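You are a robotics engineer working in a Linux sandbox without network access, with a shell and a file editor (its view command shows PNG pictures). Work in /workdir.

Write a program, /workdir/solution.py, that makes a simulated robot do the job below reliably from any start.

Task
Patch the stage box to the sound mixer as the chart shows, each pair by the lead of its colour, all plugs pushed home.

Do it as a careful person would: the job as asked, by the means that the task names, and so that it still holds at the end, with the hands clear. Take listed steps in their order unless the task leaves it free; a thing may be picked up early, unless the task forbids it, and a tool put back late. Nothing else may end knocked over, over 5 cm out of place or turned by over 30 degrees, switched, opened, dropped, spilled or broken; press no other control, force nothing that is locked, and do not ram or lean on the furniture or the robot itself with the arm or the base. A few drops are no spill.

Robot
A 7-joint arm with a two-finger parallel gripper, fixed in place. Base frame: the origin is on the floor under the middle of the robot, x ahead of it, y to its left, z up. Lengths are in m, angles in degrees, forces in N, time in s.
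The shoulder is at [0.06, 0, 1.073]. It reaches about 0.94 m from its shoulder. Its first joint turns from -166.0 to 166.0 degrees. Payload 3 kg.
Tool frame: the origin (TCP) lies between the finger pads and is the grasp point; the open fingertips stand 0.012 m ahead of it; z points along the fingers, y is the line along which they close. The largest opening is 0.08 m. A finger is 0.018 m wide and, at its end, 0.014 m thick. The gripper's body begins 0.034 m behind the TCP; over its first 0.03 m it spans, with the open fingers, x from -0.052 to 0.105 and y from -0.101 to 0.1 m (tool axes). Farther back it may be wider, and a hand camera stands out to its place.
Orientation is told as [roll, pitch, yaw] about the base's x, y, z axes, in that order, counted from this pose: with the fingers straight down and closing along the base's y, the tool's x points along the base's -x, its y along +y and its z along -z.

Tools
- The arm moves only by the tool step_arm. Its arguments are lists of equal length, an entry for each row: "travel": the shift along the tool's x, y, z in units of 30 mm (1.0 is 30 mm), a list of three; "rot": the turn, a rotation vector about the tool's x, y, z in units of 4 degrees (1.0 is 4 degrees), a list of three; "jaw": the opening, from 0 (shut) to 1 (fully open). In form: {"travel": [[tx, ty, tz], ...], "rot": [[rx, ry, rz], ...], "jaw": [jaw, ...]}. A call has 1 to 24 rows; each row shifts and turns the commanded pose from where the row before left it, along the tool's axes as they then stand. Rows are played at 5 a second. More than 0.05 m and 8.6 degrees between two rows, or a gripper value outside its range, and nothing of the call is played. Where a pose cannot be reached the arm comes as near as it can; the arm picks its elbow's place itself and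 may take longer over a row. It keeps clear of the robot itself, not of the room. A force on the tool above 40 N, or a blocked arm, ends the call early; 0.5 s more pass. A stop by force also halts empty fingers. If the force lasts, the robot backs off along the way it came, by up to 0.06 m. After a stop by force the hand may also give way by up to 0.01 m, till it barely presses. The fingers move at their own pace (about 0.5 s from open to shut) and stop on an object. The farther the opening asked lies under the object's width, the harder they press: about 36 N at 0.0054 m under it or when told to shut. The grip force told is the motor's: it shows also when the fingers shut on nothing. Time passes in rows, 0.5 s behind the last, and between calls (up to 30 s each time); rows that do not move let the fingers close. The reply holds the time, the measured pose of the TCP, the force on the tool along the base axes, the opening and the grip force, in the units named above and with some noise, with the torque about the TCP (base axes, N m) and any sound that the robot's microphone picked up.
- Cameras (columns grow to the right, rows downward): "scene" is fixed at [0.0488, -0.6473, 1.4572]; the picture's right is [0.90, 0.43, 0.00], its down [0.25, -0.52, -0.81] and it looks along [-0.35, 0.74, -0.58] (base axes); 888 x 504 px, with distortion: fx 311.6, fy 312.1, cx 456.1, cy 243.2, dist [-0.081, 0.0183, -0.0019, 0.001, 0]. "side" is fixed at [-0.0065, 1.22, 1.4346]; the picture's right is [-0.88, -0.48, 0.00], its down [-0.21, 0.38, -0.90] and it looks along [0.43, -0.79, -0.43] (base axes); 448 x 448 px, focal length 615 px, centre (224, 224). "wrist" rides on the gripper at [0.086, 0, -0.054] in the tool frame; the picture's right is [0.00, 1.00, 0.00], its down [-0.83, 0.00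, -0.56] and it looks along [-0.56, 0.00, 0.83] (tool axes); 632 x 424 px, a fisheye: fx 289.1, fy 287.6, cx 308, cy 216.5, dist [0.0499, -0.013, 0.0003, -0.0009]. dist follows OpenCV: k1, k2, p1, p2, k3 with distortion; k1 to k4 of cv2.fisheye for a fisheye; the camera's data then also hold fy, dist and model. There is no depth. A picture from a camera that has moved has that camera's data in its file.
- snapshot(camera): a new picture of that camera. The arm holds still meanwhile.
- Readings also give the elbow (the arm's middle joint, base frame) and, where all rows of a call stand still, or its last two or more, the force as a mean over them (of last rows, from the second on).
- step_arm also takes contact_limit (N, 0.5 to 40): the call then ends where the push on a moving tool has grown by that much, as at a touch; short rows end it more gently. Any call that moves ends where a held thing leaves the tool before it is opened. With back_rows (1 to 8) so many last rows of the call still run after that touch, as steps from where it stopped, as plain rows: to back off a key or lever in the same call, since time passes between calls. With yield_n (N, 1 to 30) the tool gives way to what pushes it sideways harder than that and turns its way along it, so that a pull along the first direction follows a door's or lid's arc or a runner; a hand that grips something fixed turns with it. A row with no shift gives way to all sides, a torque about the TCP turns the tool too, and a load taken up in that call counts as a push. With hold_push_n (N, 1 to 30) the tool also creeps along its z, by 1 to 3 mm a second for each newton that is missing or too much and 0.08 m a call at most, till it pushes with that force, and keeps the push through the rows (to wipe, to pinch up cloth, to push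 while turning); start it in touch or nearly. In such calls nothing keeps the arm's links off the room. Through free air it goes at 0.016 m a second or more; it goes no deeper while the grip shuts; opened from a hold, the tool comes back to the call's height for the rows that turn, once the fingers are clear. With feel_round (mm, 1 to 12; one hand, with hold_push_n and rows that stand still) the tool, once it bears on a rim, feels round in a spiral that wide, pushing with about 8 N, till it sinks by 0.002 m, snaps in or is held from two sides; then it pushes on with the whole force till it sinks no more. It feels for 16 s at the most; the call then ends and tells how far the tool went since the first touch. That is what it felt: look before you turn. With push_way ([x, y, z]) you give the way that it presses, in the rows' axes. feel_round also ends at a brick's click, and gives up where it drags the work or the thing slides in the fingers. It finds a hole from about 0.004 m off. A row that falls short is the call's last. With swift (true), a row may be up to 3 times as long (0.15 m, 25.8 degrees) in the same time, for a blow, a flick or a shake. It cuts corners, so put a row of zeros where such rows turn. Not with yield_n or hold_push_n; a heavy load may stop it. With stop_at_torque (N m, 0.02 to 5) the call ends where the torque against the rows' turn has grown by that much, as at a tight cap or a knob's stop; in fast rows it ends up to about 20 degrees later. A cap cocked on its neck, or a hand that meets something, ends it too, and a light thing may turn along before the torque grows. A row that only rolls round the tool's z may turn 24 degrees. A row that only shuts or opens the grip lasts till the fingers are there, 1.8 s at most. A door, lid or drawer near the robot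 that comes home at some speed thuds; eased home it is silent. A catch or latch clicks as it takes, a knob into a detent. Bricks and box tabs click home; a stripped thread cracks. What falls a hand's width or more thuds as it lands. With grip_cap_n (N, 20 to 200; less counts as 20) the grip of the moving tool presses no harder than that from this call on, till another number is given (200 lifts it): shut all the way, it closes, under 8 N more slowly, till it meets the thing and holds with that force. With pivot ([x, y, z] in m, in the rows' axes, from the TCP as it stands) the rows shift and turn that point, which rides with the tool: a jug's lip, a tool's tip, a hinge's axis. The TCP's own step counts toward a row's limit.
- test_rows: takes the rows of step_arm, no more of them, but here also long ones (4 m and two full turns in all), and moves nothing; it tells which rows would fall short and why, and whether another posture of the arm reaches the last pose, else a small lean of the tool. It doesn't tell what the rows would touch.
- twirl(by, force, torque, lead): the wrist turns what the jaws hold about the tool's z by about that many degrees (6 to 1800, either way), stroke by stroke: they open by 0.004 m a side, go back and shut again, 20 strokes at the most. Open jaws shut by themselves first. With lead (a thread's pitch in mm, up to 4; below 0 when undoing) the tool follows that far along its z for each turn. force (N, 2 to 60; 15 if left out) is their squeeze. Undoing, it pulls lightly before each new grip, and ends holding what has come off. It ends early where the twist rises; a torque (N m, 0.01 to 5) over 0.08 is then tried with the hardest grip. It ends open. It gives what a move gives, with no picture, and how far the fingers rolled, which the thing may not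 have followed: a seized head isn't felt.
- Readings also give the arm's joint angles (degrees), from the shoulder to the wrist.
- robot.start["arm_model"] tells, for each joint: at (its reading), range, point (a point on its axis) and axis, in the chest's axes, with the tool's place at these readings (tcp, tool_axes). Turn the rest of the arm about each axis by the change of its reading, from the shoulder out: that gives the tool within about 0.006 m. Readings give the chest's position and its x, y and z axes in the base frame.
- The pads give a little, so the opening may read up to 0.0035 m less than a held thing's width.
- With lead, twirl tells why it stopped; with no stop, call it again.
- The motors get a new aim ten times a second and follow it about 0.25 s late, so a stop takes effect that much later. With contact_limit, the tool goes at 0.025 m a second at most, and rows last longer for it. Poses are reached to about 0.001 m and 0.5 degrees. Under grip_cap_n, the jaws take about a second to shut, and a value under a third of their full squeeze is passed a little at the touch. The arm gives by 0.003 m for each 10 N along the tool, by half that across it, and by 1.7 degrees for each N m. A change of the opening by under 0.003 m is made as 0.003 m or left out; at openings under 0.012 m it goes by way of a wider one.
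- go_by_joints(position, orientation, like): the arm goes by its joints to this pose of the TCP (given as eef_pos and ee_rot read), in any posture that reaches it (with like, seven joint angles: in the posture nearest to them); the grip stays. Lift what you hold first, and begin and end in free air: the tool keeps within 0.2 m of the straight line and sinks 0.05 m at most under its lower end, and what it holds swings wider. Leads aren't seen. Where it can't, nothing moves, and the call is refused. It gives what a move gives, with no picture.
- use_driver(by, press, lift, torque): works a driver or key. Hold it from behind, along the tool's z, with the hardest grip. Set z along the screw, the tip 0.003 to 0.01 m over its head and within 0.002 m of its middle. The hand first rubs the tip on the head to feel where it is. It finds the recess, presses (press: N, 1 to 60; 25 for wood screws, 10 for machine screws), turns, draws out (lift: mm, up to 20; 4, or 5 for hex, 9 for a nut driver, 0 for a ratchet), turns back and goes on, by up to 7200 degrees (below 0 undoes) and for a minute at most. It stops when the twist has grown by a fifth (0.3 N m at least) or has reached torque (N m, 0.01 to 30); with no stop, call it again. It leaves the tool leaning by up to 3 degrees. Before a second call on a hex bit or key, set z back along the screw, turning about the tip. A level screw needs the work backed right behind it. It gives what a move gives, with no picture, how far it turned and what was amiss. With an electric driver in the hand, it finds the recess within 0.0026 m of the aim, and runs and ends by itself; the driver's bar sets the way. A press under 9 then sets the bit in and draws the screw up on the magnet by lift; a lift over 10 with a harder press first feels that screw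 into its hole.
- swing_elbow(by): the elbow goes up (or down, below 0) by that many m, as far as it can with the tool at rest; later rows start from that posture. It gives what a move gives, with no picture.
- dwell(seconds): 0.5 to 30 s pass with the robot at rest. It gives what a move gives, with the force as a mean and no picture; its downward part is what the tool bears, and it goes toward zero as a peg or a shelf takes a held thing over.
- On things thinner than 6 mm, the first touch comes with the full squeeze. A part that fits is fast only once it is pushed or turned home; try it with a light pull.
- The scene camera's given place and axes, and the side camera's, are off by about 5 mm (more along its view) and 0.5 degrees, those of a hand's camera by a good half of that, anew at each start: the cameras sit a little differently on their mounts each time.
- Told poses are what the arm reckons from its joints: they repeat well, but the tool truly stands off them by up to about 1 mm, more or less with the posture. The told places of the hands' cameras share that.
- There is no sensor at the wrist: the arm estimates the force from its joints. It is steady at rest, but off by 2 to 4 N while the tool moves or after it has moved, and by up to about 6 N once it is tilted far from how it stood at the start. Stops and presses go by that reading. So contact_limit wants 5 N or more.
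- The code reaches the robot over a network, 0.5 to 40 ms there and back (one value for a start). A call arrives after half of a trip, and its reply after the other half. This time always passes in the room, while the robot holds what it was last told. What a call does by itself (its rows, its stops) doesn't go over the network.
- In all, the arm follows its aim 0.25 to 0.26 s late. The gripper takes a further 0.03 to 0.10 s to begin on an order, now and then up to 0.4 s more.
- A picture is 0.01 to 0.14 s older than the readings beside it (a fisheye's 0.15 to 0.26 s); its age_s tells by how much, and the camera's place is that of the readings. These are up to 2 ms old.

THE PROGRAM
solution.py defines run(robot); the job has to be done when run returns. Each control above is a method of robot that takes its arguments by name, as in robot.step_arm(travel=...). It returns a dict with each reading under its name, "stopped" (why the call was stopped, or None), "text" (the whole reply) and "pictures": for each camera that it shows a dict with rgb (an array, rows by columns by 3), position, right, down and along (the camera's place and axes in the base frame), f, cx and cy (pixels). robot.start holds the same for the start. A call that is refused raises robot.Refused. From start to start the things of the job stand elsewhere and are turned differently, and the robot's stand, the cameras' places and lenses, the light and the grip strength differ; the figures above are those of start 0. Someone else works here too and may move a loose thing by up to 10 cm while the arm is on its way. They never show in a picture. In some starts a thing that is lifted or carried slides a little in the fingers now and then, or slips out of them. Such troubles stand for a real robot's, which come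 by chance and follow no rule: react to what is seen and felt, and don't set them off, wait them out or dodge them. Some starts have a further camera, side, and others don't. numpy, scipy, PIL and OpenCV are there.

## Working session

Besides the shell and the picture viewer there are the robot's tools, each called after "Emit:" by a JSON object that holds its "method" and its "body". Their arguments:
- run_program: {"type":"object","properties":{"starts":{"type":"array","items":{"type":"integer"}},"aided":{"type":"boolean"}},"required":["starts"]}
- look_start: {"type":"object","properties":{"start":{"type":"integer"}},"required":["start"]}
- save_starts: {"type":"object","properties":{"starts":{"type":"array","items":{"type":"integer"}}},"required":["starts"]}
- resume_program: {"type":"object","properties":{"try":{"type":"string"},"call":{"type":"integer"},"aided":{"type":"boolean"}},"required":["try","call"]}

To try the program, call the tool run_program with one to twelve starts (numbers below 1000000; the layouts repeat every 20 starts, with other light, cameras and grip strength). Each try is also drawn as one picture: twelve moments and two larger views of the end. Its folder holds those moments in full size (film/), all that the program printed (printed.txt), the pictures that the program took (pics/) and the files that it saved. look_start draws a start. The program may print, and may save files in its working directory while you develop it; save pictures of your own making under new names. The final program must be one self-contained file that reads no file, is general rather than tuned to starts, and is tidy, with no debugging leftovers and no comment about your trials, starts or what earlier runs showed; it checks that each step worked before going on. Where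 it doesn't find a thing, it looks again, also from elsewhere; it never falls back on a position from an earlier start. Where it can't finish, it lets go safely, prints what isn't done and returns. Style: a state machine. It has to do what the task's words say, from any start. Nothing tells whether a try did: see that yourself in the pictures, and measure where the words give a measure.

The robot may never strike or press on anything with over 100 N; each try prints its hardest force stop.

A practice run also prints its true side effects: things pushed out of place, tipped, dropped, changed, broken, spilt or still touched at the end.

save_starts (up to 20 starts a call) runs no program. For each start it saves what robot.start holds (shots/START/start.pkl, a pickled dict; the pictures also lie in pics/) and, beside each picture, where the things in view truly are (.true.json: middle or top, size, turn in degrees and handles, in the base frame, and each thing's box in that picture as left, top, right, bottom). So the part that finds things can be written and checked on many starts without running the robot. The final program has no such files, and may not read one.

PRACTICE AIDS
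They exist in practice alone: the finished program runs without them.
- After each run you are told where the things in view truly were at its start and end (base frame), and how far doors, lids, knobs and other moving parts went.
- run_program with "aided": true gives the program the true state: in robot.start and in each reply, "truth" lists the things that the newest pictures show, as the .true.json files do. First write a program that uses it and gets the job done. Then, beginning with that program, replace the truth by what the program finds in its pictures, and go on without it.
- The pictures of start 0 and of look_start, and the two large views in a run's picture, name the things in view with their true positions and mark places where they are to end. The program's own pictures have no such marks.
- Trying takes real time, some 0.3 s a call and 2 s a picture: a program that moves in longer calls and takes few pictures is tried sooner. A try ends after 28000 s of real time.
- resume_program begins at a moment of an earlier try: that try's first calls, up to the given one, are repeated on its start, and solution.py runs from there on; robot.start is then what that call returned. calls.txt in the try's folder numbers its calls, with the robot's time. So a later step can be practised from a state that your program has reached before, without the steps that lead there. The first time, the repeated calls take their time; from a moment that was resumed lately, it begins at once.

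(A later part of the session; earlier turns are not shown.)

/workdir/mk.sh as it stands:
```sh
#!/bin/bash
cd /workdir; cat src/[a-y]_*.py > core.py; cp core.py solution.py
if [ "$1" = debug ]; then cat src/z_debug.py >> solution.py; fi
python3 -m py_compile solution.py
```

View /workdir/runs/041_start1014/film.png

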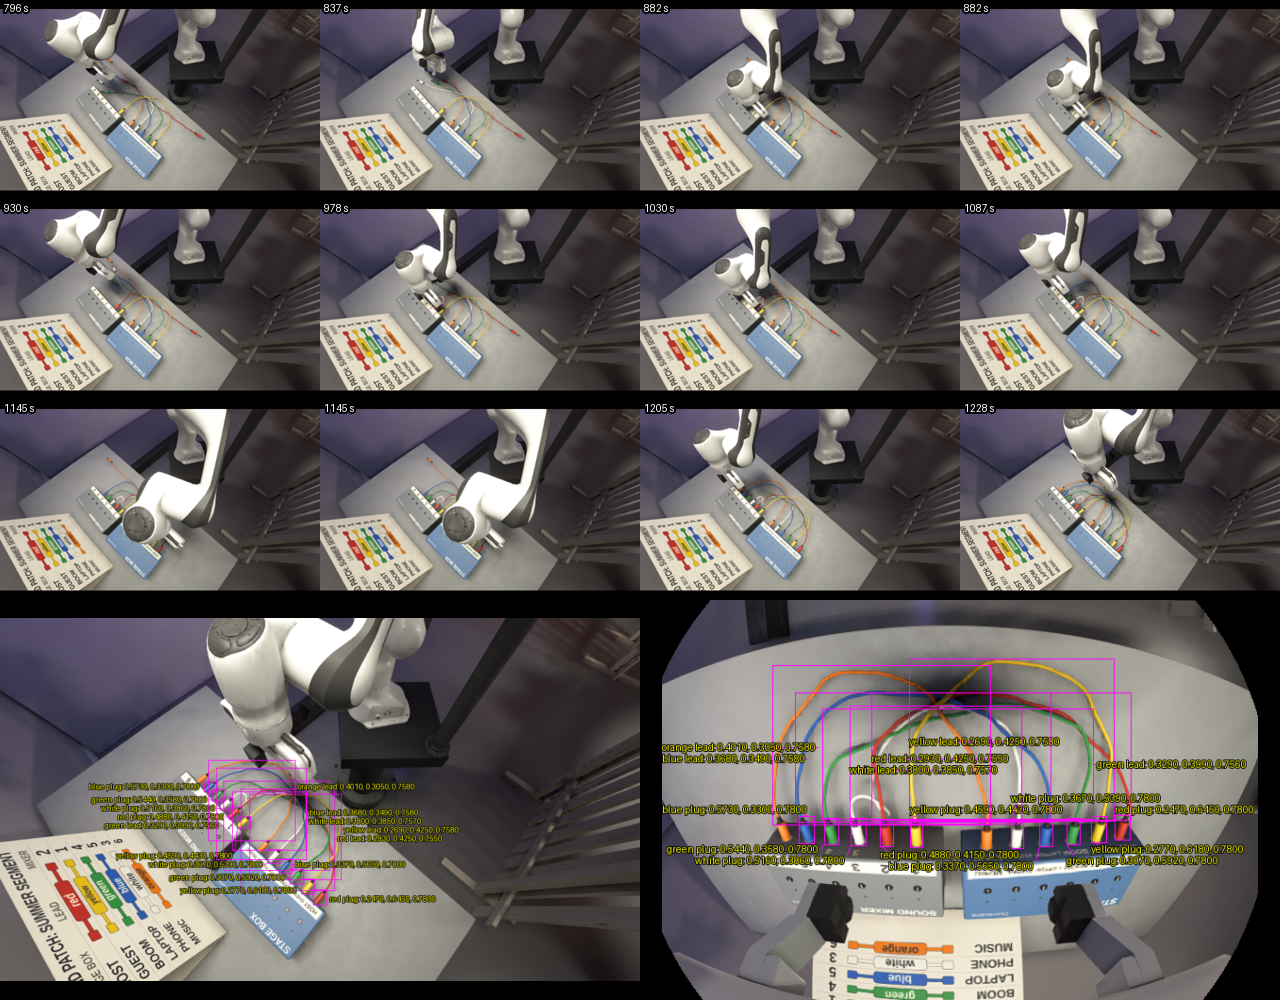

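```bash
cd /workdir && cat ends.py; grep -n "place\|descend" runs/041_start1014/trace.txt | head -20 | cut -c1-200
```

```text
# last four wrist pictures (the inspection's close views) of several runs
import sys,glob,cv2,numpy as np
rows=[]
for d in sys.argv[1:]:
    P=sorted(glob.glob(f'runs/{d}/pics/*wrist*.png'),key=lambda p:int(p.split('/')[-1].split('_')[0]))
    ims=[cv2.imread(P[i])[110:330,130:490] for i in (-5,-4,-2,-1)]
    ims=[cv2.rotate(np.clip(im*min(3,200/np.percentile(im,90)),0,255).astype(np.uint8),cv2.ROTATE_180) for im in ims]
    r=np.hstack(ims); cv2.putText(r,d,(4,14),0,0.5,(255,0,255)); rows.append(r)
cv2.imwrite('view/ends.png',np.vstack(rows))
11:  place ('green', 1) MAKE_ROOM grasp op0.044 yaw36 lean28 roll-0 w30 -> ([238.1, 117.9], 14) 0.3s
12:  descend True miss[-1.2, 0.1, -0.3] F[0.7, -0.1, -0.9]
24:  descend True miss[0.3, 0.2, 0.2] F[1.8, -0.3, 0.0]
52:  place ('white', 1) MAKE_ROOM grasp op0.044 yaw24 lean-0 roll0 w30 -> ([325.4, 168.4], 0) 0.3s
53:  descend True miss[0.5, -0.3, 0.3] F[-0.2, 0.1, 0.8]
65:  descend True miss[-0.2, -0.3, 0.2] F[0.9, 0.1, 3.0]
94:  descend True miss[-0.3, -0.5, -0.5] F[-0.7, -1.1, -0.7]
122:  descend True miss[-0.1, 0.5, -0.5] F[1.0, 0.5, 0.4]
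151:  descend True miss[0.6, -0.3, -0.4] F[-0.5, 1.3, 0.9]
181:  descend True miss[0.4, -0.2, -0.5] F[-0.8, 0.0, 1.0]
```

```bash
cd /workdir && ./mk.sh debug && cp -r src src_bak_042
```

```text
(no output)
```

Emit:
{"method": "run_program", "body": {"starts": [1040,1041,1042,1043,1044,1045,1046,1047,1054,1055,1074,1075]}}

```text
start 1040: the program ran to its end; ended at 959 s after 688 calls; force stops 0; side effects: none; picture: runs/042_start1040/film.png
truly, at the start (base frame, m): red lead middle [0.538, 0.246, 0.743]; red plug middle [0.546, 0.536, 0.747], turned 178.0 degrees; red plug middle [0.531, -0.044, 0.747], turned -2.0 degrees; yellow lead middle [0.42, 0.11, 0.743]; yellow plug middle [0.43, 0.4, 0.747], turned 176.0 degrees; yellow plug middle [0.412, -0.18, 0.747], turned 2.0 degrees; green lead middle [0.611, 0.271, 0.743]; green plug middle [0.619, 0.561, 0.747], turned 177.0 degrees; green plug middle [0.617, -0.018, 0.747], turned 5.0 degrees; blue lead middle [0.468, 0.087, 0.744]; blue plug middle [0.481, 0.376, 0.747], turned 0.0 degrees; blue plug middle [0.459, -0.202, 0.747], turned -177.0 degrees; white lead middle [0.582, 0.093, 0.743]; white plug middle [0.604, 0.382, 0.747], turned -3.0 degrees; white plug middle [0.558, -0.196, 0.747], turned 175.0 degrees; orange lead middle [0.461, 0.205, 0.744]
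truly, at the end (base frame, m): red lead middle [0.519, 0.241, 0.755]; red plug middle [0.631, 0.432, 0.78], turned -84.0 degrees; red plug middle [0.644, 0.074, 0.78], turned 148.0 degrees; yellow lead middle [0.497, 0.239, 0.757]; yellow plug middle [0.635, 0.392, 0.78], turned -76.0 degrees; yellow plug middle [0.636, 0.113, 0.78], turned 114.0 degrees; green lead middle [0.539, 0.166, 0.759]; green plug middle [0.638, 0.353, 0.78], turned -83.0 degrees; green plug middle [0.66, -0.005, 0.78], turned -81.0 degrees; blue lead middle [0.532, 0.118, 0.757]; blue plug middle [0.642, 0.313, 0.78], turned -82.0 degrees; blue plug middle [0.668, -0.044, 0.78], turned -80.0 degrees; white lead middle [0.562, 0.098, 0.755]; white plug middle [0.646, 0.273, 0.78], turned -82.0 degrees; white plug middle [0.652, 0.034, 0.78], turned -78.0 degrees; orange lead middle [0.529, 0.058, 0.758]
All leads are plugged in as the chart shows.
dry0 mag1 y1 dro1 o0 r1 maw0 w0 b0 w1 g1 mag0 g0 y0 b1 o1 pro1 r0 | pics 111 calls 688 cpu 54 track min 0.91 margin 0.38

start 1041: the program ran to its end; ended at 969 s after 679 calls; force stops 0; side effects: none; picture: runs/042_start1041/film.png
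truly, at the start (base frame, m): red lead middle [0.278, 0.461, 0.743]; red plug middle [0.08, 0.673, 0.747], turned -137.0 degrees; red plug middle [0.477, 0.251, 0.747], turned 44.0 degrees; yellow lead middle [0.361, 0.267, 0.745]; yellow plug middle [0.139, 0.45, 0.747], turned -135.0 degrees; yellow plug middle [0.596, 0.098, 0.747], turned 53.0 degrees; green lead middle [0.325, 0.512, 0.743]; green plug middle [0.125, 0.723, 0.747], turned -136.0 degrees; green plug middle [0.522, 0.3, 0.747], turned 44.0 degrees; blue lead middle [0.331, 0.372, 0.743]; blue plug middle [0.125, 0.576, 0.747], turned 60.0 degrees; blue plug middle [0.537, 0.168, 0.747], turned -137.0 degrees; white lead middle [0.448, 0.406, 0.743]; white plug middle [0.248, 0.617, 0.747], turned -138.0 degrees; white plug middle [0.648, 0.197, 0.747], turned 43.0 degrees; orange lead middle [0.243, 0.401, 0.743]
truly, at the end (base frame, m): red lead middle [0.261, 0.471, 0.759]; red plug middle [0.229, 0.67, 0.78], turned -43.0 degrees; red plug middle [0.486, 0.433, 0.78], turned 130.0 degrees; yellow lead middle [0.255, 0.454, 0.759]; yellow plug middle [0.256, 0.641, 0.78], turned -18.0 degrees; yellow plug middle [0.461, 0.464, 0.78], turned 143.0 degrees; green lead middle [0.317, 0.408, 0.755]; green plug middle [0.283, 0.612, 0.78], turned -47.0 degrees; green plug middle [0.536, 0.37, 0.78], turned -54.0 degrees; blue lead middle [0.343, 0.371, 0.758]; blue plug middle [0.31, 0.582, 0.78], turned 12.0 degrees; blue plug middle [0.56, 0.339, 0.78], turned -53.0 degrees; white lead middle [0.348, 0.359, 0.757]; white plug middle [0.337, 0.553, 0.78], turned 131.0 degrees; white plug middle [0.511, 0.401, 0.78], turned -52.0 degrees; orange lead middle [0.371, 0.323, 0.758]
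All leads are plugged in as the chart shows.
dro1 mao0 o0 dry0 y1 r1 maw0 w0 b0 mag1 w1 g1 mag0 g0 y0 b1 o1 r0 prr0 | pics 115 calls 679 cpu 53 track min 0.90 margin 0.38

start 1042: the program ran to its end; ended at 889 s after 641 calls; force stops 0; side effects: none; picture: runs/042_start1042/film.png
truly, at the start (base frame, m): red lead middle [0.372, 0.528, 0.743]; red plug middle [0.174, 0.74, 0.747], turned -137.0 degrees; red plug middle [0.571, 0.318, 0.747], turned 44.0 degrees; yellow lead middle [0.401, 0.326, 0.744]; yellow plug middle [0.211, 0.542, 0.747], turned -125.0 degrees; yellow plug middle [0.607, 0.13, 0.747], turned 58.0 degrees; green lead middle [0.485, 0.492, 0.743]; green plug middle [0.28, 0.697, 0.747], turned -135.0 degrees; green plug middle [0.692, 0.289, 0.747], turned 46.0 degrees; blue lead middle [0.468, 0.336, 0.743]; blue plug middle [0.271, 0.549, 0.747], turned 51.0 degrees; blue plug middle [0.666, 0.124, 0.747], turned -139.0 degrees; white lead middle [0.549, 0.391, 0.743]; white plug middle [0.335, 0.587, 0.747], turned 56.0 degrees; white plug middle [0.763, 0.195, 0.747], turned 60.0 degrees; orange lead middle [0.331, 0.419, 0.743]
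truly, at the end (base frame, m): red lead middle [0.353, 0.491, 0.758]; red plug middle [0.321, 0.689, 0.78], turned -44.0 degrees; red plug middle [0.575, 0.458, 0.78], turned 138.0 degrees; yellow lead middle [0.344, 0.476, 0.757]; yellow plug middle [0.35, 0.661, 0.78], turned -37.0 degrees; yellow plug middle [0.547, 0.486, 0.78], turned 138.0 degrees; green lead middle [0.42, 0.425, 0.755]; green plug middle [0.378, 0.633, 0.78], turned 134.0 degrees; green plug middle [0.631, 0.401, 0.78], turned -47.0 degrees; blue lead middle [0.45, 0.389, 0.759]; blue plug middle [0.407, 0.605, 0.78], turned -3.0 degrees; blue plug middle [0.66, 0.373, 0.78], turned -47.0 degrees; white lead middle [0.449, 0.38, 0.758]; white plug middle [0.435, 0.577, 0.78], turned -41.0 degrees; white plug middle [0.603, 0.429, 0.78], turned -46.0 degrees; orange lead middle [0.483, 0.351, 0.758]
All leads are plugged in as the chart shows.
dro1 o0 dry0 y1 r1 maw0 w0 b0 w1 mag0 g0 mag1 g1 y0 b1 o1 r0 | pics 110 calls 641 cpu 49 track min 0.86 margin 0.33

start 1043: the program ran to its end; ended at 921 s after 667 calls; force stops 0; side effects: none; picture: runs/042_start1043/film.png
truly, at the start (base frame, m): red lead middle [0.422, 0.549, 0.743]; red plug middle [0.224, 0.761, 0.747], turned -137.0 degrees; red plug middle [0.621, 0.339, 0.747], turned 44.0 degrees; yellow lead middle [0.416, 0.385, 0.743]; yellow plug middle [0.204, 0.583, 0.747], turned -135.0 degrees; yellow plug middle [0.628, 0.188, 0.747], turned 51.0 degrees; green lead middle [0.459, 0.566, 0.743]; green plug middle [0.258, 0.775, 0.747], turned -137.0 degrees; green plug middle [0.661, 0.358, 0.747], turned 45.0 degrees; blue lead middle [0.475, 0.431, 0.744]; blue plug middle [0.255, 0.62,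 0.747], turned 44.0 degrees; blue plug middle [0.689, 0.236, 0.747], turned -132.0 degrees; white lead middle [0.539, 0.449, 0.743]; white plug middle [0.339, 0.659, 0.747], turned 53.0 degrees; white plug middle [0.74, 0.24, 0.747], turned 56.0 degrees; orange lead middle [0.387, 0.49, 0.743]
truly, at the end (base frame, m): red lead middle [0.393, 0.508, 0.756]; red plug middle [0.37, 0.719, 0.78], turned -34.0 degrees; red plug middle [0.601, 0.471, 0.78], turned 136.0 degrees; yellow lead middle [0.388, 0.494, 0.758]; yellow plug middle [0.402, 0.696, 0.78], turned -31.0 degrees; yellow plug middle [0.573, 0.5, 0.78], turned 154.0 degrees; green lead middle [0.457, 0.473, 0.755]; green plug middle [0.435, 0.674, 0.78], turned -33.0 degrees; green plug middle [0.657, 0.414, 0.78], turned 141.0 degrees; blue lead middle [0.483, 0.423, 0.759]; blue plug middle [0.468, 0.651, 0.78], turned 142.0 degrees; blue plug middle [0.684, 0.384, 0.78], turned 136.0 degrees; white lead middle [0.507, 0.416, 0.755]; white plug middle [0.501, 0.628, 0.78], turned 144.0 degrees; white plug middle [0.629, 0.442, 0.78], turned 135.0 degrees; orange lead middle [0.525, 0.382, 0.758]
All leads are plugged in as the chart shows.
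dry0 y1 dro1 o0 mar1 r1 maw0 w0 b0 mag1 w1 g1 mag0 g0 y0 b1 o1 r0 | pics 116 calls 667 cpu 53 track min 0.92 margin 0.39

start 1044: the program ran to its end; ended at 1081 s after 753 calls; force stops 0; side effects: none; picture: runs/042_start1044/film.png
truly, at the start (base frame, m): red lead middle [0.346, 0.512, 0.743]; red plug middle [0.137, 0.712, 0.747], turned -134.0 degrees; red plug middle [0.557, 0.312, 0.747], turned 47.0 degrees; yellow lead middle [0.43, 0.303, 0.743]; yellow plug middle [0.225, 0.509, 0.747], turned -137.0 degrees; yellow plug middle [0.635, 0.099, 0.747], turned 47.0 degrees; green lead middle [0.399, 0.579, 0.743]; green plug middle [0.23, 0.808, 0.747], turned 26.0 degrees; green plug middle [0.594, 0.365, 0.747], turned -143.0 degrees; blue lead middle [0.427, 0.417, 0.743]; blue plug middle [0.218, 0.618, 0.747], turned 55.0 degrees; blue plug middle [0.636, 0.216, 0.747], turned -136.0 degrees; white lead middle [0.484, 0.472, 0.743]; white plug middle [0.257, 0.652, 0.747], turned 59.0 degrees; white plug middle [0.711, 0.292, 0.747], turned -139.0 degrees; orange lead middle [0.273, 0.504, 0.743]
truly, at the end (base frame, m): red lead middle [0.321, 0.521, 0.757]; red plug middle [0.293, 0.74, 0.78], turned -50.0 degrees; red plug middle [0.524, 0.477, 0.78], turned -47.0 degrees; yellow lead middle [0.302, 0.513, 0.757]; yellow plug middle [0.318, 0.71, 0.78], turned -48.0 degrees; yellow plug middle [0.496, 0.505, 0.78], turned -65.0 degrees; green lead middle [0.374, 0.468, 0.757]; green plug middle [0.344, 0.679, 0.78], turned -48.0 degrees; green plug middle [0.581, 0.42, 0.78], turned 135.0 degrees; blue lead middle [0.395, 0.434, 0.759]; blue plug middle [0.369, 0.648, 0.78], turned 124.0 degrees; blue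 plug middle [0.609, 0.391, 0.78], turned -48.0 degrees; white lead middle [0.42, 0.417, 0.757]; white plug middle [0.395, 0.617, 0.78], turned -48.0 degrees; white plug middle [0.553, 0.448, 0.78], turned -47.0 degrees; orange lead middle [0.427, 0.383, 0.759]
All leads are plugged in as the chart shows.
dry0 y1 dro1 o0 mar1 r1 maw0 w0 b0 mag1 pug1 mag1 maw1 w1 g1 mag0 g0 may0 y0 b1 o1 r0 | pics 124 calls 753 cpu 61 track min 0.88 margin 0.38

start 1045: the program ran to its end; ended at 880 s after 624 calls; force stops 0; side effects: none; picture: runs/042_start1045/film.png
truly, at the start (base frame, m): red lead middle [0.396, 0.481, 0.743]; red plug middle [0.192, 0.687, 0.747], turned -136.0 degrees; red plug middle [0.602, 0.277, 0.747], turned 46.0 degrees; yellow lead middle [0.4, 0.325, 0.743]; yellow plug middle [0.195, 0.531, 0.747], turned -137.0 degrees; yellow plug middle [0.605, 0.12, 0.747], turned 47.0 degrees; green lead middle [0.46, 0.517, 0.743]; green plug middle [0.253, 0.721, 0.747], turned -135.0 degrees; green plug middle [0.668, 0.315, 0.747], turned 46.0 degrees; blue lead middle [0.431, 0.402, 0.743]; blue plug middle [0.226, 0.607, 0.747], turned 55.0 degrees; blue plug middle [0.635, 0.197, 0.747], turned -137.0 degrees; white lead middle [0.539, 0.363, 0.743]; white plug middle [0.33, 0.564, 0.747], turned 54.0 degrees; white plug middle [0.748, 0.162, 0.747], turned 59.0 degrees; orange lead middle [0.347, 0.412, 0.743]
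truly, at the end (base frame, m): red lead middle [0.355, 0.497, 0.759]; red plug middle [0.321, 0.687, 0.78], turned -45.0 degrees; red plug middle [0.585, 0.476, 0.78], turned 130.0 degrees; yellow lead middle [0.351, 0.483, 0.759]; yellow plug middle [0.349, 0.659, 0.78], turned 72.0 degrees; yellow plug middle [0.56, 0.507, 0.78], turned 133.0 degrees; green lead middle [0.417, 0.443, 0.756]; green plug middle [0.378, 0.631, 0.78], turned -44.0 degrees; green plug middle [0.636, 0.414, 0.78], turned 144.0 degrees; blue lead middle [0.439, 0.402, 0.757]; blue plug middle [0.406, 0.603, 0.78], turned 36.0 degrees; blue plug middle [0.661, 0.383, 0.78], turned -52.0 degrees; white lead middle [0.468, 0.426, 0.756]; white plug middle [0.435, 0.575, 0.78], turned -43.0 degrees; white plug middle [0.611, 0.445, 0.78], turned -50.0 degrees; orange lead middle [0.473, 0.353, 0.758]
All leads are plugged in as the chart shows.
dry0 y1 dro1 o0 r1 maw0 w0 b0 mag1 w1 g1 mag0 g0 y0 b1 o1 r0 | pics 108 calls 624 cpu 49 track min 0.90 margin 0.38

start 1046: the program ran to its end; ended at 940 s after 693 calls; force stops 0; side effects: none; picture: runs/042_start1046/film.png
truly, at the start (base frame, m): red lead middle [0.4, 0.431, 0.743]; red plug middle [0.201, 0.642, 0.747], turned -137.0 degrees; red plug middle [0.6, 0.221, 0.747], turned 44.0 degrees; yellow lead middle [0.45, 0.194, 0.747]; yellow plug middle [0.252, 0.404, 0.747], turned 38.0 degrees; yellow plug middle [0.663, 0.001, 0.747], turned -135.0 degrees; green lead middle [0.442, 0.479, 0.743]; green plug middle [0.244, 0.69, 0.747], turned -137.0 degrees; green plug middle [0.643, 0.27, 0.747], turned 44.0 degrees; blue lead middle [0.415, 0.272, 0.745]; blue plug middle [0.21, 0.468, 0.747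], turned 62.0 degrees; blue plug middle [0.601, 0.052, 0.747], turned -130.0 degrees; white lead middle [0.506, 0.365, 0.743]; white plug middle [0.295, 0.564, 0.747], turned 56.0 degrees; white plug middle [0.718, 0.167, 0.747], turned 59.0 degrees; orange lead middle [0.391, 0.365, 0.743]
truly, at the end (base frame, m): red lead middle [0.364, 0.422, 0.757]; red plug middle [0.326, 0.63, 0.78], turned -42.0 degrees; red plug middle [0.581, 0.396, 0.78], turned 135.0 degrees; yellow lead middle [0.351, 0.41, 0.76]; yellow plug middle [0.353, 0.6, 0.78], turned 150.0 degrees; yellow plug middle [0.553, 0.424, 0.78], turned -44.0 degrees; green lead middle [0.417, 0.38, 0.757]; green plug middle [0.38, 0.571, 0.78], turned 128.0 degrees; green plug middle [0.636, 0.338, 0.78], turned 136.0 degrees; blue lead middle [0.446, 0.333, 0.759]; blue plug middle [0.408, 0.541, 0.78], turned -45.0 degrees; blue plug middle [0.664, 0.309, 0.78], turned -48.0 degrees; white lead middle [0.481, 0.377, 0.758]; white plug middle [0.435, 0.512, 0.78], turned -37.0 degrees; white plug middle [0.609, 0.367, 0.78], turned -45.0 degrees; orange lead middle [0.48, 0.283, 0.756]
All leads are plugged in as the chart shows.
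dry0 y1 dro1 o0 pro0 r1 maw0 w0 b0 mag1 w1 g1 mag0 g0 b1 y0 o1 r0 | pics 115 calls 693 cpu 51 track min 0.89 margin 0.38

start 1047: the program ran to its end; ended at 1239 s after 906 calls; force stops 0; side effects: none; picture: runs/042_start1047/film.png
truly, at the start (base frame, m): red lead middle [0.4, 0.561, 0.744]; red plug middle [0.243, 0.804, 0.747], turned -147.0 degrees; red plug middle [0.528, 0.304, 0.747], turned -1.0 degrees; yellow lead middle [0.385, 0.346, 0.743]; yellow plug middle [0.174, 0.545, 0.747], turned -135.0 degrees; yellow plug middle [0.597, 0.148, 0.747], turned 49.0 degrees; green lead middle [0.419, 0.518, 0.744]; green plug middle [0.201, 0.708, 0.747], turned -133.0 degrees; green plug middle [0.636, 0.326, 0.747], turned 48.0 degrees; blue lead middle [0.528, 0.376, 0.743]; blue plug middle [0.315, 0.56, 0.749], turned 125.0 degrees; blue plug middle [0.757, 0.202, 0.747], turned 54.0 degrees; white lead middle [0.481, 0.416, 0.744]; white plug middle [0.26, 0.589, 0.748], turned 75.0 degrees; white plug middle [0.682, 0.209, 0.747], turned -132.0 degrees; orange lead middle [0.352, 0.468, 0.743]
truly, at the end (base frame, m): red lead middle [0.369, 0.519, 0.757]; red plug middle [0.346, 0.736, 0.78], turned -49.0 degrees; red plug middle [0.579, 0.467, 0.78], turned 131.0 degrees; yellow lead middle [0.356, 0.509, 0.759]; yellow plug middle [0.37, 0.705, 0.78], turned -49.0 degrees; yellow plug middle [0.554, 0.498, 0.78], turned -113.0 degrees; green lead middle [0.419, 0.463, 0.755]; green plug middle [0.395, 0.674, 0.78], turned 126.0 degrees; green plug middle [0.63, 0.405, 0.78], turned -53.0 degrees; blue lead middle [0.441, 0.427, 0.757]; blue plug middle [0.42, 0.642, 0.78], turned 120.0 degrees; blue plug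 middle [0.655, 0.374, 0.78], turned -53.0 degrees; white lead middle [0.429, 0.415, 0.76]; white plug middle [0.445, 0.611, 0.78], turned -51.0 degrees; white plug middle [0.605, 0.436, 0.78], turned -51.0 degrees; orange lead middle [0.469, 0.375, 0.759]
All leads are plugged in as the chart shows.
dry0 y1 dro1 o0 w0 unw0 w0! maw0 mar1 r1 maw0 maw0 b0 w1 g0 mag1 g1 y0 mab1 b1 o1 mar0 pur0 mar0 r0 prr0 maw0 maw0 maw0 maw0 maw0 maw0 maw0 maw0 | pics 181 calls 906 cpu 85 track min 0.89 margin 0.35

start 1054: the program ran to its end; ended at 962 s after 697 calls; force stops 0; side effects: none; picture: runs/042_start1054/film.png
truly, at the start (base frame, m): red lead middle [0.321, 0.435, 0.744]; red plug middle [0.112, 0.63, 0.747], turned -140.0 degrees; red plug middle [0.573, 0.303, 0.747], turned -11.0 degrees; yellow lead middle [0.265, 0.326, 0.743]; yellow plug middle [0.062, 0.533, 0.747], turned -137.0 degrees; yellow plug middle [0.47, 0.121, 0.747], turned 47.0 degrees; green lead middle [0.376, 0.466, 0.743]; green plug middle [0.168, 0.668, 0.747], turned -134.0 degrees; green plug middle [0.586, 0.266, 0.747], turned 48.0 degrees; blue lead middle [0.401, 0.315, 0.743]; blue plug middle [0.197, 0.52, 0.747], turned 49.0 degrees; blue plug middle [0.615, 0.118, 0.747], turned -136.0 degrees; white lead middle [0.423, 0.356, 0.743]; white plug middle [0.207, 0.549, 0.747], turned 52.0 degrees; white plug middle [0.638, 0.161, 0.747], turned -139.0 degrees; orange lead middle [0.311, 0.356, 0.743]
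truly, at the end (base frame, m): red lead middle [0.276, 0.437, 0.757]; red plug middle [0.247, 0.646, 0.78], turned -42.0 degrees; red plug middle [0.487, 0.416, 0.78], turned -48.0 degrees; yellow lead middle [0.269, 0.426, 0.758]; yellow plug middle [0.277, 0.619, 0.78], turned -37.0 degrees; yellow plug middle [0.459, 0.444, 0.78], turned -78.0 degrees; green lead middle [0.335, 0.392, 0.756]; green plug middle [0.307, 0.593, 0.78], turned -40.0 degrees; green plug middle [0.543, 0.358, 0.78], turned 136.0 degrees; blue lead middle [0.365, 0.349, 0.758]; blue plug middle [0.337, 0.566, 0.78], turned 135.0 degrees; blue plug middle [0.571, 0.33, 0.78], turned -48.0 degrees; white lead middle [0.405, 0.361, 0.755]; white plug middle [0.367, 0.539, 0.78], turned -40.0 degrees; white plug middle [0.515, 0.387, 0.78], turned -45.0 degrees; orange lead middle [0.398, 0.307, 0.758]
All leads are plugged in as the chart shows.
dry0 mar1 y1 dro1 mao0 o0 r1 maw0 w0 b0 mag1 w1 g1 mag0 g0 y0 b1 o1 r0 | pics 116 calls 697 cpu 54 track min 0.89 margin 0.38

start 1055: the program ran to its end; ended at 1018 s after 694 calls; force stops 0; side effects: none; picture: runs/042_start1055/film.png
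truly, at the start (base frame, m): red lead middle [0.383, 0.578, 0.744]; red plug middle [0.211, 0.811, 0.747], turned -144.0 degrees; red plug middle [0.589, 0.376, 0.747], turned 52.0 degrees; yellow lead middle [0.415, 0.315, 0.743]; yellow plug middle [0.215, 0.526, 0.747], turned -138.0 degrees; yellow plug middle [0.615, 0.105, 0.747], turned 46.0 degrees; green lead middle [0.381, 0.586, 0.743]; green plug middle [0.166, 0.78, 0.747], turned -133.0 degrees; green plug middle [0.61, 0.411, 0.747], turned 58.0 degrees; blue lead middle [0.411, 0.428, 0.743]; blue plug middle [0.198, 0.625, 0.747], turned 78.0 degrees; blue plug middle [0.594, 0.205, 0.747], turned -154.0 degrees; white lead middle [0.506, 0.387, 0.743]; white plug middle [0.321, 0.61, 0.747], turned -140.0 degrees; white plug middle [0.693, 0.167, 0.747], turned 37.0 degrees; orange lead middle [0.333, 0.435, 0.743]
truly, at the end (base frame, m): red lead middle [0.337, 0.524, 0.756]; red plug middle [0.294, 0.718, 0.78], turned 138.0 degrees; red plug middle [0.564, 0.49, 0.78], turned 129.0 degrees; yellow lead middle [0.33, 0.505, 0.759]; yellow plug middle [0.323, 0.69, 0.78], turned 110.0 degrees; yellow plug middle [0.54, 0.522, 0.78], turned 159.0 degrees; green lead middle [0.389, 0.474, 0.756]; green plug middle [0.353, 0.663, 0.78], turned -41.0 degrees; green plug middle [0.612, 0.426, 0.78], turned 131.0 degrees; blue lead middle [0.414, 0.426, 0.756]; blue plug middle [0.382, 0.636, 0.78], turned 21.0 degrees; blue plug middle [0.636, 0.394, 0.78], turned -56.0 degrees; white lead middle [0.411, 0.435, 0.757]; white plug middle [0.412, 0.609, 0.78], turned -41.0 degrees; white plug middle [0.588, 0.458, 0.78], turned -52.0 degrees; orange lead middle [0.447, 0.379, 0.757]
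All leads are plugged in as the chart shows.
dry0 mag1 pug1 mag1 pug1 tug0 y1 dro1 o0 maw0 w0 mag1 mar1 r1 b0 w1 g1 g0 y0 b1 o1 mar0 r0 | pics 118 calls 694 cpu 58 track min 0.92 margin 0.38

start 1074: the program ran to its end; ended at 1000 s after 712 calls; force stops 1, the hardest at 40 N; side effects: none; picture: runs/042_start1074/film.png
truly, at the start (base frame, m): red lead middle [0.321, 0.435, 0.744]; red plug middle [0.112, 0.63, 0.747], turned -140.0 degrees; red plug middle [0.573, 0.303, 0.747], turned -11.0 degrees; yellow lead middle [0.265, 0.326, 0.743]; yellow plug middle [0.062, 0.533, 0.747], turned -137.0 degrees; yellow plug middle [0.47, 0.121, 0.747], turned 47.0 degrees; green lead middle [0.376, 0.466, 0.743]; green plug middle [0.168, 0.668, 0.747], turned -134.0 degrees; green plug middle [0.586, 0.266, 0.747], turned 48.0 degrees; blue lead middle [0.401, 0.315, 0.743]; blue plug middle [0.197, 0.52, 0.747], turned 49.0 degrees; blue plug middle [0.615, 0.118, 0.747], turned -136.0 degrees; white lead middle [0.423, 0.356, 0.743]; white plug middle [0.207, 0.549, 0.747], turned 52.0 degrees; white plug middle [0.638, 0.161, 0.747], turned -139.0 degrees; orange lead middle [0.311, 0.356, 0.743]
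truly, at the end (base frame, m): red lead middle [0.281, 0.434, 0.757]; red plug middle [0.248, 0.645, 0.78], turned -41.0 degrees; red plug middle [0.488, 0.415, 0.78], turned -53.0 degrees; yellow lead middle [0.269, 0.425, 0.758]; yellow plug middle [0.278, 0.619, 0.78], turned -37.0 degrees; yellow plug middle [0.459, 0.443, 0.78], turned 150.0 degrees; green lead middle [0.336, 0.392, 0.755]; green plug middle [0.308, 0.593, 0.78], turned -40.0 degrees; green plug middle [0.544, 0.358, 0.78], turned 144.0 degrees; blue lead middle [0.367, 0.349, 0.758]; blue plug middle [0.338, 0.566, 0.78], turned 134.0 degrees; blue plug middle [0.573, 0.33, 0.78], turned -48.0 degrees; white lead middle [0.41, 0.361, 0.754]; white plug middle [0.369, 0.54, 0.78], turned -35.0 degrees; white plug middle [0.516, 0.387, 0.78], turned -44.0 degrees; orange lead middle [0.4, 0.308, 0.758]
All leads are plugged in as the chart shows.
dry0 mar1 y1 dro1 mao0 o0 pro0 r1 maw0 w0 b0 mag1 w1 g1 mag0 g0 y0 b1 o1 r0 | pics 117 calls 712 cpu 55 track min 0.87 margin 0.37

start 1075: the program ran to its end; ended at 1124 s after 786 calls; force stops 0; side effects: none; picture: runs/042_start1075/film.png
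truly, at the start (base frame, m): red lead middle [0.383, 0.578, 0.744]; red plug middle [0.211, 0.811, 0.747], turned -144.0 degrees; red plug middle [0.589, 0.376, 0.747], turned 52.0 degrees; yellow lead middle [0.415, 0.315, 0.743]; yellow plug middle [0.215, 0.526, 0.747], turned -138.0 degrees; yellow plug middle [0.615, 0.105, 0.747], turned 46.0 degrees; green lead middle [0.381, 0.586, 0.743]; green plug middle [0.166, 0.78, 0.747], turned -133.0 degrees; green plug middle [0.61, 0.411, 0.747], turned 58.0 degrees; blue lead middle [0.411, 0.428, 0.743]; blue plug middle [0.198, 0.625, 0.747], turned 78.0 degrees; blue plug middle [0.594, 0.205, 0.747], turned -154.0 degrees; white lead middle [0.506, 0.387, 0.743]; white plug middle [0.321, 0.61, 0.747], turned -140.0 degrees; white plug middle [0.693, 0.167, 0.747], turned 37.0 degrees; orange lead middle [0.333, 0.435, 0.743]
truly, at the end (base frame, m): red lead middle [0.346, 0.528, 0.758]; red plug middle [0.303, 0.739, 0.78], turned -49.0 degrees; red plug middle [0.564, 0.49, 0.78], turned -52.0 degrees; yellow lead middle [0.33, 0.521, 0.76]; yellow plug middle [0.33, 0.709, 0.78], turned -44.0 degrees; yellow plug middle [0.54, 0.522, 0.78], turned -72.0 degrees; green lead middle [0.39, 0.477, 0.758]; green plug middle [0.356, 0.679, 0.78], turned -47.0 degrees; green plug middle [0.613, 0.427, 0.78], turned -55.0 degrees; blue lead middle [0.415, 0.435, 0.762]; blue plug middle [0.382, 0.648, 0.78], turned -25.0 degrees; blue plug middle [0.637, 0.395, 0.78], turned -54.0 degrees; white lead middle [0.417, 0.424, 0.758]; white plug middle [0.408, 0.618, 0.78], turned -48.0 degrees; white plug middle [0.589, 0.458, 0.78], turned -53.0 degrees; orange lead middle [0.446, 0.384, 0.758]
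All leads are plugged in as the chart shows.
dry0 puy0 dry0 mag1 pug1 mag1 y1 dro1 o0 r1 maw0 w0 b0 w1 mag1 g1 mag0 g0 y0 b1 o1 mar0 r0 prr0 | pics 129 calls 786 cpu 62 track min 0.91 margin 0.37
```

```bash
cd /workdir; grep -n "('white', 0)\|unhook\|inspect" runs/042_start1047/trace.txt | cut -c1-170 | head -90
```

```text
19:   {('red', 0): 0, ('red', 1): 1, ('yellow', 0): 1, ('yellow', 1): 0, ('green', 0): 2, ('green', 1): 3, ('blue', 0): 3, ('blue', 1): 4, ('white', 0): 4, ('white', 1): 
112:pick_up ('white', 0) call174 t250
120:carry ('white', 0) call182 t266
121:aim ('white', 0) call184 t273
125:insert ('white', 0) call187 t275
128:release ('white', 0) call205 t292
131:unhook ('white', 0) call208 t296
138:pick_up ('white', 0) call219 t310
147:move_aside ('white', 0) call233 t332
213:move_aside ('white', 0) call306 t440
222:move_aside ('white', 0) call320 t458
550:move_aside ('white', 0) call769 t1071
559:move_aside ('white', 0) call783 t1088
568:move_aside ('white', 0) call797 t1105
577:move_aside ('white', 0) call811 t1123
586:move_aside ('white', 0) call825 t1142
595:move_aside ('white', 0) call839 t1162
604:move_aside ('white', 0) call853 t1180
613:move_aside ('white', 0) call867 t1197
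619:inspect ('white', 0) call874 t1206
642:  gap ('white', 0) 0.0 heard=
643:check ('white', 0) call884 t1217
648:  gap ('white', 0) 0.9 heard=
651:inspect ('white', 0) call886 t1219
674:  gap ('white', 0) 0.1 heard=
706:wind_up ('white', 0) call905 t1236
```

```bash
cd /workdir && python3 ends.py 042_start1040 042_start1041 042_start1042 042_start1043 042_start1044 042_start1045 && cp view/ends.png view/ends_a.png && python3 ends.py 042_start1046 042_start1047 042_start1054 042_start1055 042_start1074 042_start1075 && cp view/ends.png view/ends_b.png
```

```text
(no output)
```

```bash
cd /workdir && sed -n '112,160p;205,232p;540,566p;615,652p' runs/042_start1047/trace.txt | cut -c1-230
```

```text
pick_up ('white', 0) call174 t250
  pic 34
  fit white d[1.3, -1.2, 0.0] yaw1.7 slope-0.0 z0.7470 s0.85
  fit white d[-3.2, -1.4, 2.5] yaw2.0 slope2.1 z0.7495 s0.89
  descend True miss[-0.5, -0.5, 0.9] F[0.5, 1.4, -0.1]
  call180 t261 {'grip_cap_n': 200} F[0.3, 1.5, 0.3] op0.0127 rot[0.3, -6.0, 146.9] heard=None stop=None 
  pic 35
  fit white d[-0.1, -0.1, -1.0] yaw-0.5 slope4.6 z0.8324 s0.97
carry ('white', 0) call182 t266
aim ('white', 0) call184 t273
  pic 36
  fit white d[-0.5, 0.3, -0.1] yaw0.7 slope1.0 z0.7803 s0.92
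  held [-0.0, 0.2, 7.4] [-1.      0.0029  0.0094] hole [-0.0, 0.0, 0.1]
insert ('white', 0) call187 t275
  call189 t281 {'contact_limit': 15} F[-0.9, 0.6, 0.3] op0.0127 rot[-0.1, 0.0, 40.4] heard=None stop=stopped in row 8: the force on the tool changed by as much as was asked; the commanded pose now lies on the row's line, as far al
  push from 19.2 way 14.3 most 24 stiff False: 0.0/3 0.1/6 0.1/11 0.5/13 1.7/13 2.4/13 3.8/13 4.8/14 6.0/13 7.2/13 8.2/13 9.2/14 10.4/15* 10.7/17 11.9/19 13.0/19 grip 27.9
release ('white', 0) call205 t292
  call207 t295 {'contact_limit': 7.5} F[-0.7, -1.3, -0.8] op0.0216 rot[0.0, 0.1, 40.7] heard=None stop=stopped in row 2: the force on the tool changed by as much as was asked; the commanded pose now lies on the row's line, as far 
  call208 t296 {'contact_limit': 7.5} F[-0.7, -0.4, 0.1] op0.0216 rot[-0.1, -0.7, 40.3] heard=None stop=stopped in row 2: the force on the tool changed by as much as was asked; the commanded pose now lies on the row's line, as far
unhook ('white', 0) call208 t296
scan  call212 t300
  pic 37
  track [[0.6, -0.6], [0.6, -1.5]]
  pic 38
   r1:0.98(174,142,-119) r0:0.93(-371,25,79) o1:0.94(406,173,-86) y0:0.96(-370,231,94) g0:0.97(-327,118,95) g1:0.91(229,55,-88) b0:1.00(-139,173,98) b1:0.92(405,47,-84) w1:0.96(359,102,-84) w0:0.68(340,265,139)
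choose  call219 t310
pick_up ('white', 0) call219 t310
  pic 39
  pic 40
  pic 41
scan  call226 t320
  pic 42
  pic 43
   r1:0.98(174,143,-119) r0:0.93(-371,24,79) o1:0.94(406,173,-85) y0:0.96(-370,232,93) g0:0.97(-327,118,95) g1:0.94(229,55,-87) b0:1.00(-139,173,98) b1:0.92(405,47,-84) w1:0.96(358,103,-82) w0:0.73(343,264,138)
choose  call233 t332
move_aside ('white', 0) call233 t332
  untwist [57.8, -7.8, -46.3, 137.0, -7.5, 48.4, -25.6] [10.8, -5.4, 0.3, 137.0, 0.2, 48.2, -31.3] 2.0 None
  pic 44
  pic 45
  pic 46
scan  call243 t345
  pic 47
  pic 48
  track [[-0.4, 0.7], [-0.4, 0.3]]
   r1:0.98(174,143,-119) r0:0.93(-371,25,78) o1:0.94(406,174,-88) y0:0.96(-371,232,94) g0:0.97(-327,118,96) g1:0.92(229,55,-87) b0:1.00(-140,174,98) b1:0.91(404,48,-85) w1:0.96(359,103,-85) w0:0.74(-80,39,-174)
choose  call250 t354
  place ('white', 1) TUG grasp op0.044 yaw5 lean-0 roll0 w30 -> None 0.0s
  place ('white', 1) TUG grasp op0.017 yaw-91 lean0 roll0 w5 -> None 0.0s
  place ('white', 1) TUG grasp op0.044 yaw5 lean-0 roll0 w30 -> None 0.0s
  fit red d[8.9, 0.5, 0.3] yaw0.1 slope0.1 z0.7803 s0.54
  gap ('red', 1) 0.5 heard=snap
scan  call299 t432
  pic 56
  pic 57
  track [[1.0, -0.3], [1.0, -0.3]]
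   r0:0.94(-357,28,81) o1:0.94(403,173,-86) y0:0.96(-371,232,95) g0:0.97(-327,118,96) g1:0.90(230,55,-81) b0:1.00(-140,174,102) b1:0.92(404,48,-85) w1:0.96(358,102,-83) w0:0.71(348,263,133)
choose  call306 t440
move_aside ('white', 0) call306 t440
  pic 58
  pic 59
  pic 60
scan  call313 t449
  pic 61
  pic 62
   r0:0.94(-356,28,82) o1:0.94(404,173,-87) y0:0.96(-371,232,95) g0:0.97(-327,119,96) g1:0.93(229,55,-86) b0:1.00(-140,174,101) b1:0.92(405,48,-84) w1:0.96(358,102,-83) w0:0.72(343,263,128)
choose  call320 t458
move_aside ('white', 0) call320 t458
  pic 63
  pic 64
  pic 65
scan  call327 t466
  pic 66
  pic 67
   r0:0.94(-356,27,82) o1:0.94(403,174,-84) y0:0.96(-370,232,92) g0:0.97(-327,118,95) g1:0.92(230,55,-80) b0:1.00(-140,174,101) b1:0.92(405,48,-85) w1:0.96(358,102,-83) w0:0.71(341,265,138)
choose  call334 t475
pick_up ('blue', 0) call334 t475
  pic 68
  pic 131
  fit red d[-0.2, 0.3, 0.5] yaw0.3 slope0.2 z0.7805 s0.98
  fit red d[8.6, 0.3, 0.7] yaw0.3 slope0.2 z0.7807 s0.98
  fit red d[9.7, 0.2, 0.5] yaw0.4 slope0.1 z0.7805 s0.60
  gap ('red', 0) 2.2 heard=
scan  call762 t1063
  pic 132
  pic 133
   w0:0.71(344,264,130)
choose  call769 t1071
move_aside ('white', 0) call769 t1071
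  pic 134
  pic 135
  pic 136
scan  call776 t1079
  pic 137
  pic 138
   w0:0.70(340,265,139)
choose  call783 t1088
move_aside ('white', 0) call783 t1088
  pic 139
  pic 140
  pic 141
scan  call790 t1096
  pic 142
  pic 143
   w0:0.68(344,263,128)
  pic 170
  pic 171
scan  call874 t1206
   w0:0.71(344,264,133)
inspect ('white', 0) call874 t1206
  pic 172
  pic 173
  fit red d[0.9, 0.1, -0.2] yaw0.4 slope-0.2 z0.7798 s0.98
  fit red d[9.3, 0.1, 0.0] yaw0.4 slope-0.1 z0.7800 s0.97
  fit red d[6.4, 0.0, 0.3] yaw-0.4 slope0.1 z0.7802 s0.53
  gap ('red', 0) 1.1 heard=
  fit yellow d[1.4, 0.5, 0.5] yaw-0.2 slope0.2 z0.7805 s0.99
  fit yellow d[10.0, 0.5, 0.6] yaw-0.1 slope0.1 z0.7806 s0.99
  fit yellow d[11.8, 0.5, 0.5] yaw-0.0 slope0.1 z0.7805 s0.62
  gap ('yellow', 0) 0.6 heard=
  fit green d[1.6, 0.7, 0.2] yaw-0.4 slope0.2 z0.7802 s0.95
  fit green d[10.2, 0.6, -0.1] yaw-0.6 slope-0.1 z0.7799 s0.95
  fit green d[8.6, 0.7, 0.1] yaw0.0 slope0.1 z0.7801 s0.51
  gap ('green', 0) 0.4 heard=
  pic 174
  fit blue d[1.8, 0.2, -0.2] yaw0.2 slope-0.2 z0.7797 s0.87
  fit blue d[10.5, 0.1, -0.1] yaw0.2 slope-0.2 z0.7799 s0.86
  fit blue d[4.7, 0.0, 0.1] yaw-0.1 slope0.0 z0.7801 s0.50
  gap ('blue', 0) 0.2 heard=
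  fit white d[2.0, 0.3, 0.2] yaw0.1 slope0.0 z0.7802 s0.99
  fit white d[10.8, 0.3, 0.3] yaw0.1 slope-0.0 z0.7803 s0.98
  fit white d[6.3, 0.2, 0.2] yaw-0.3 slope0.0 z0.7802 s0.56
  gap ('white', 0) 0.0 heard=
check ('white', 0) call884 t1217
  pic 175
  fit white d[1.1, 0.5, 0.2] yaw0.2 slope-0.1 z0.7802 s0.97
  fit white d[9.9, 0.5, 0.3] yaw0.2 slope-0.1 z0.7803 s0.97
  fit white d[7.9, 0.4, 0.3] yaw0.4 slope0.0 z0.7803 s0.56
  gap ('white', 0) 0.9 heard=
scan  call886 t1219
   w0:0.71(344,264,133)
inspect ('white', 0) call886 t1219
  pic 176
```

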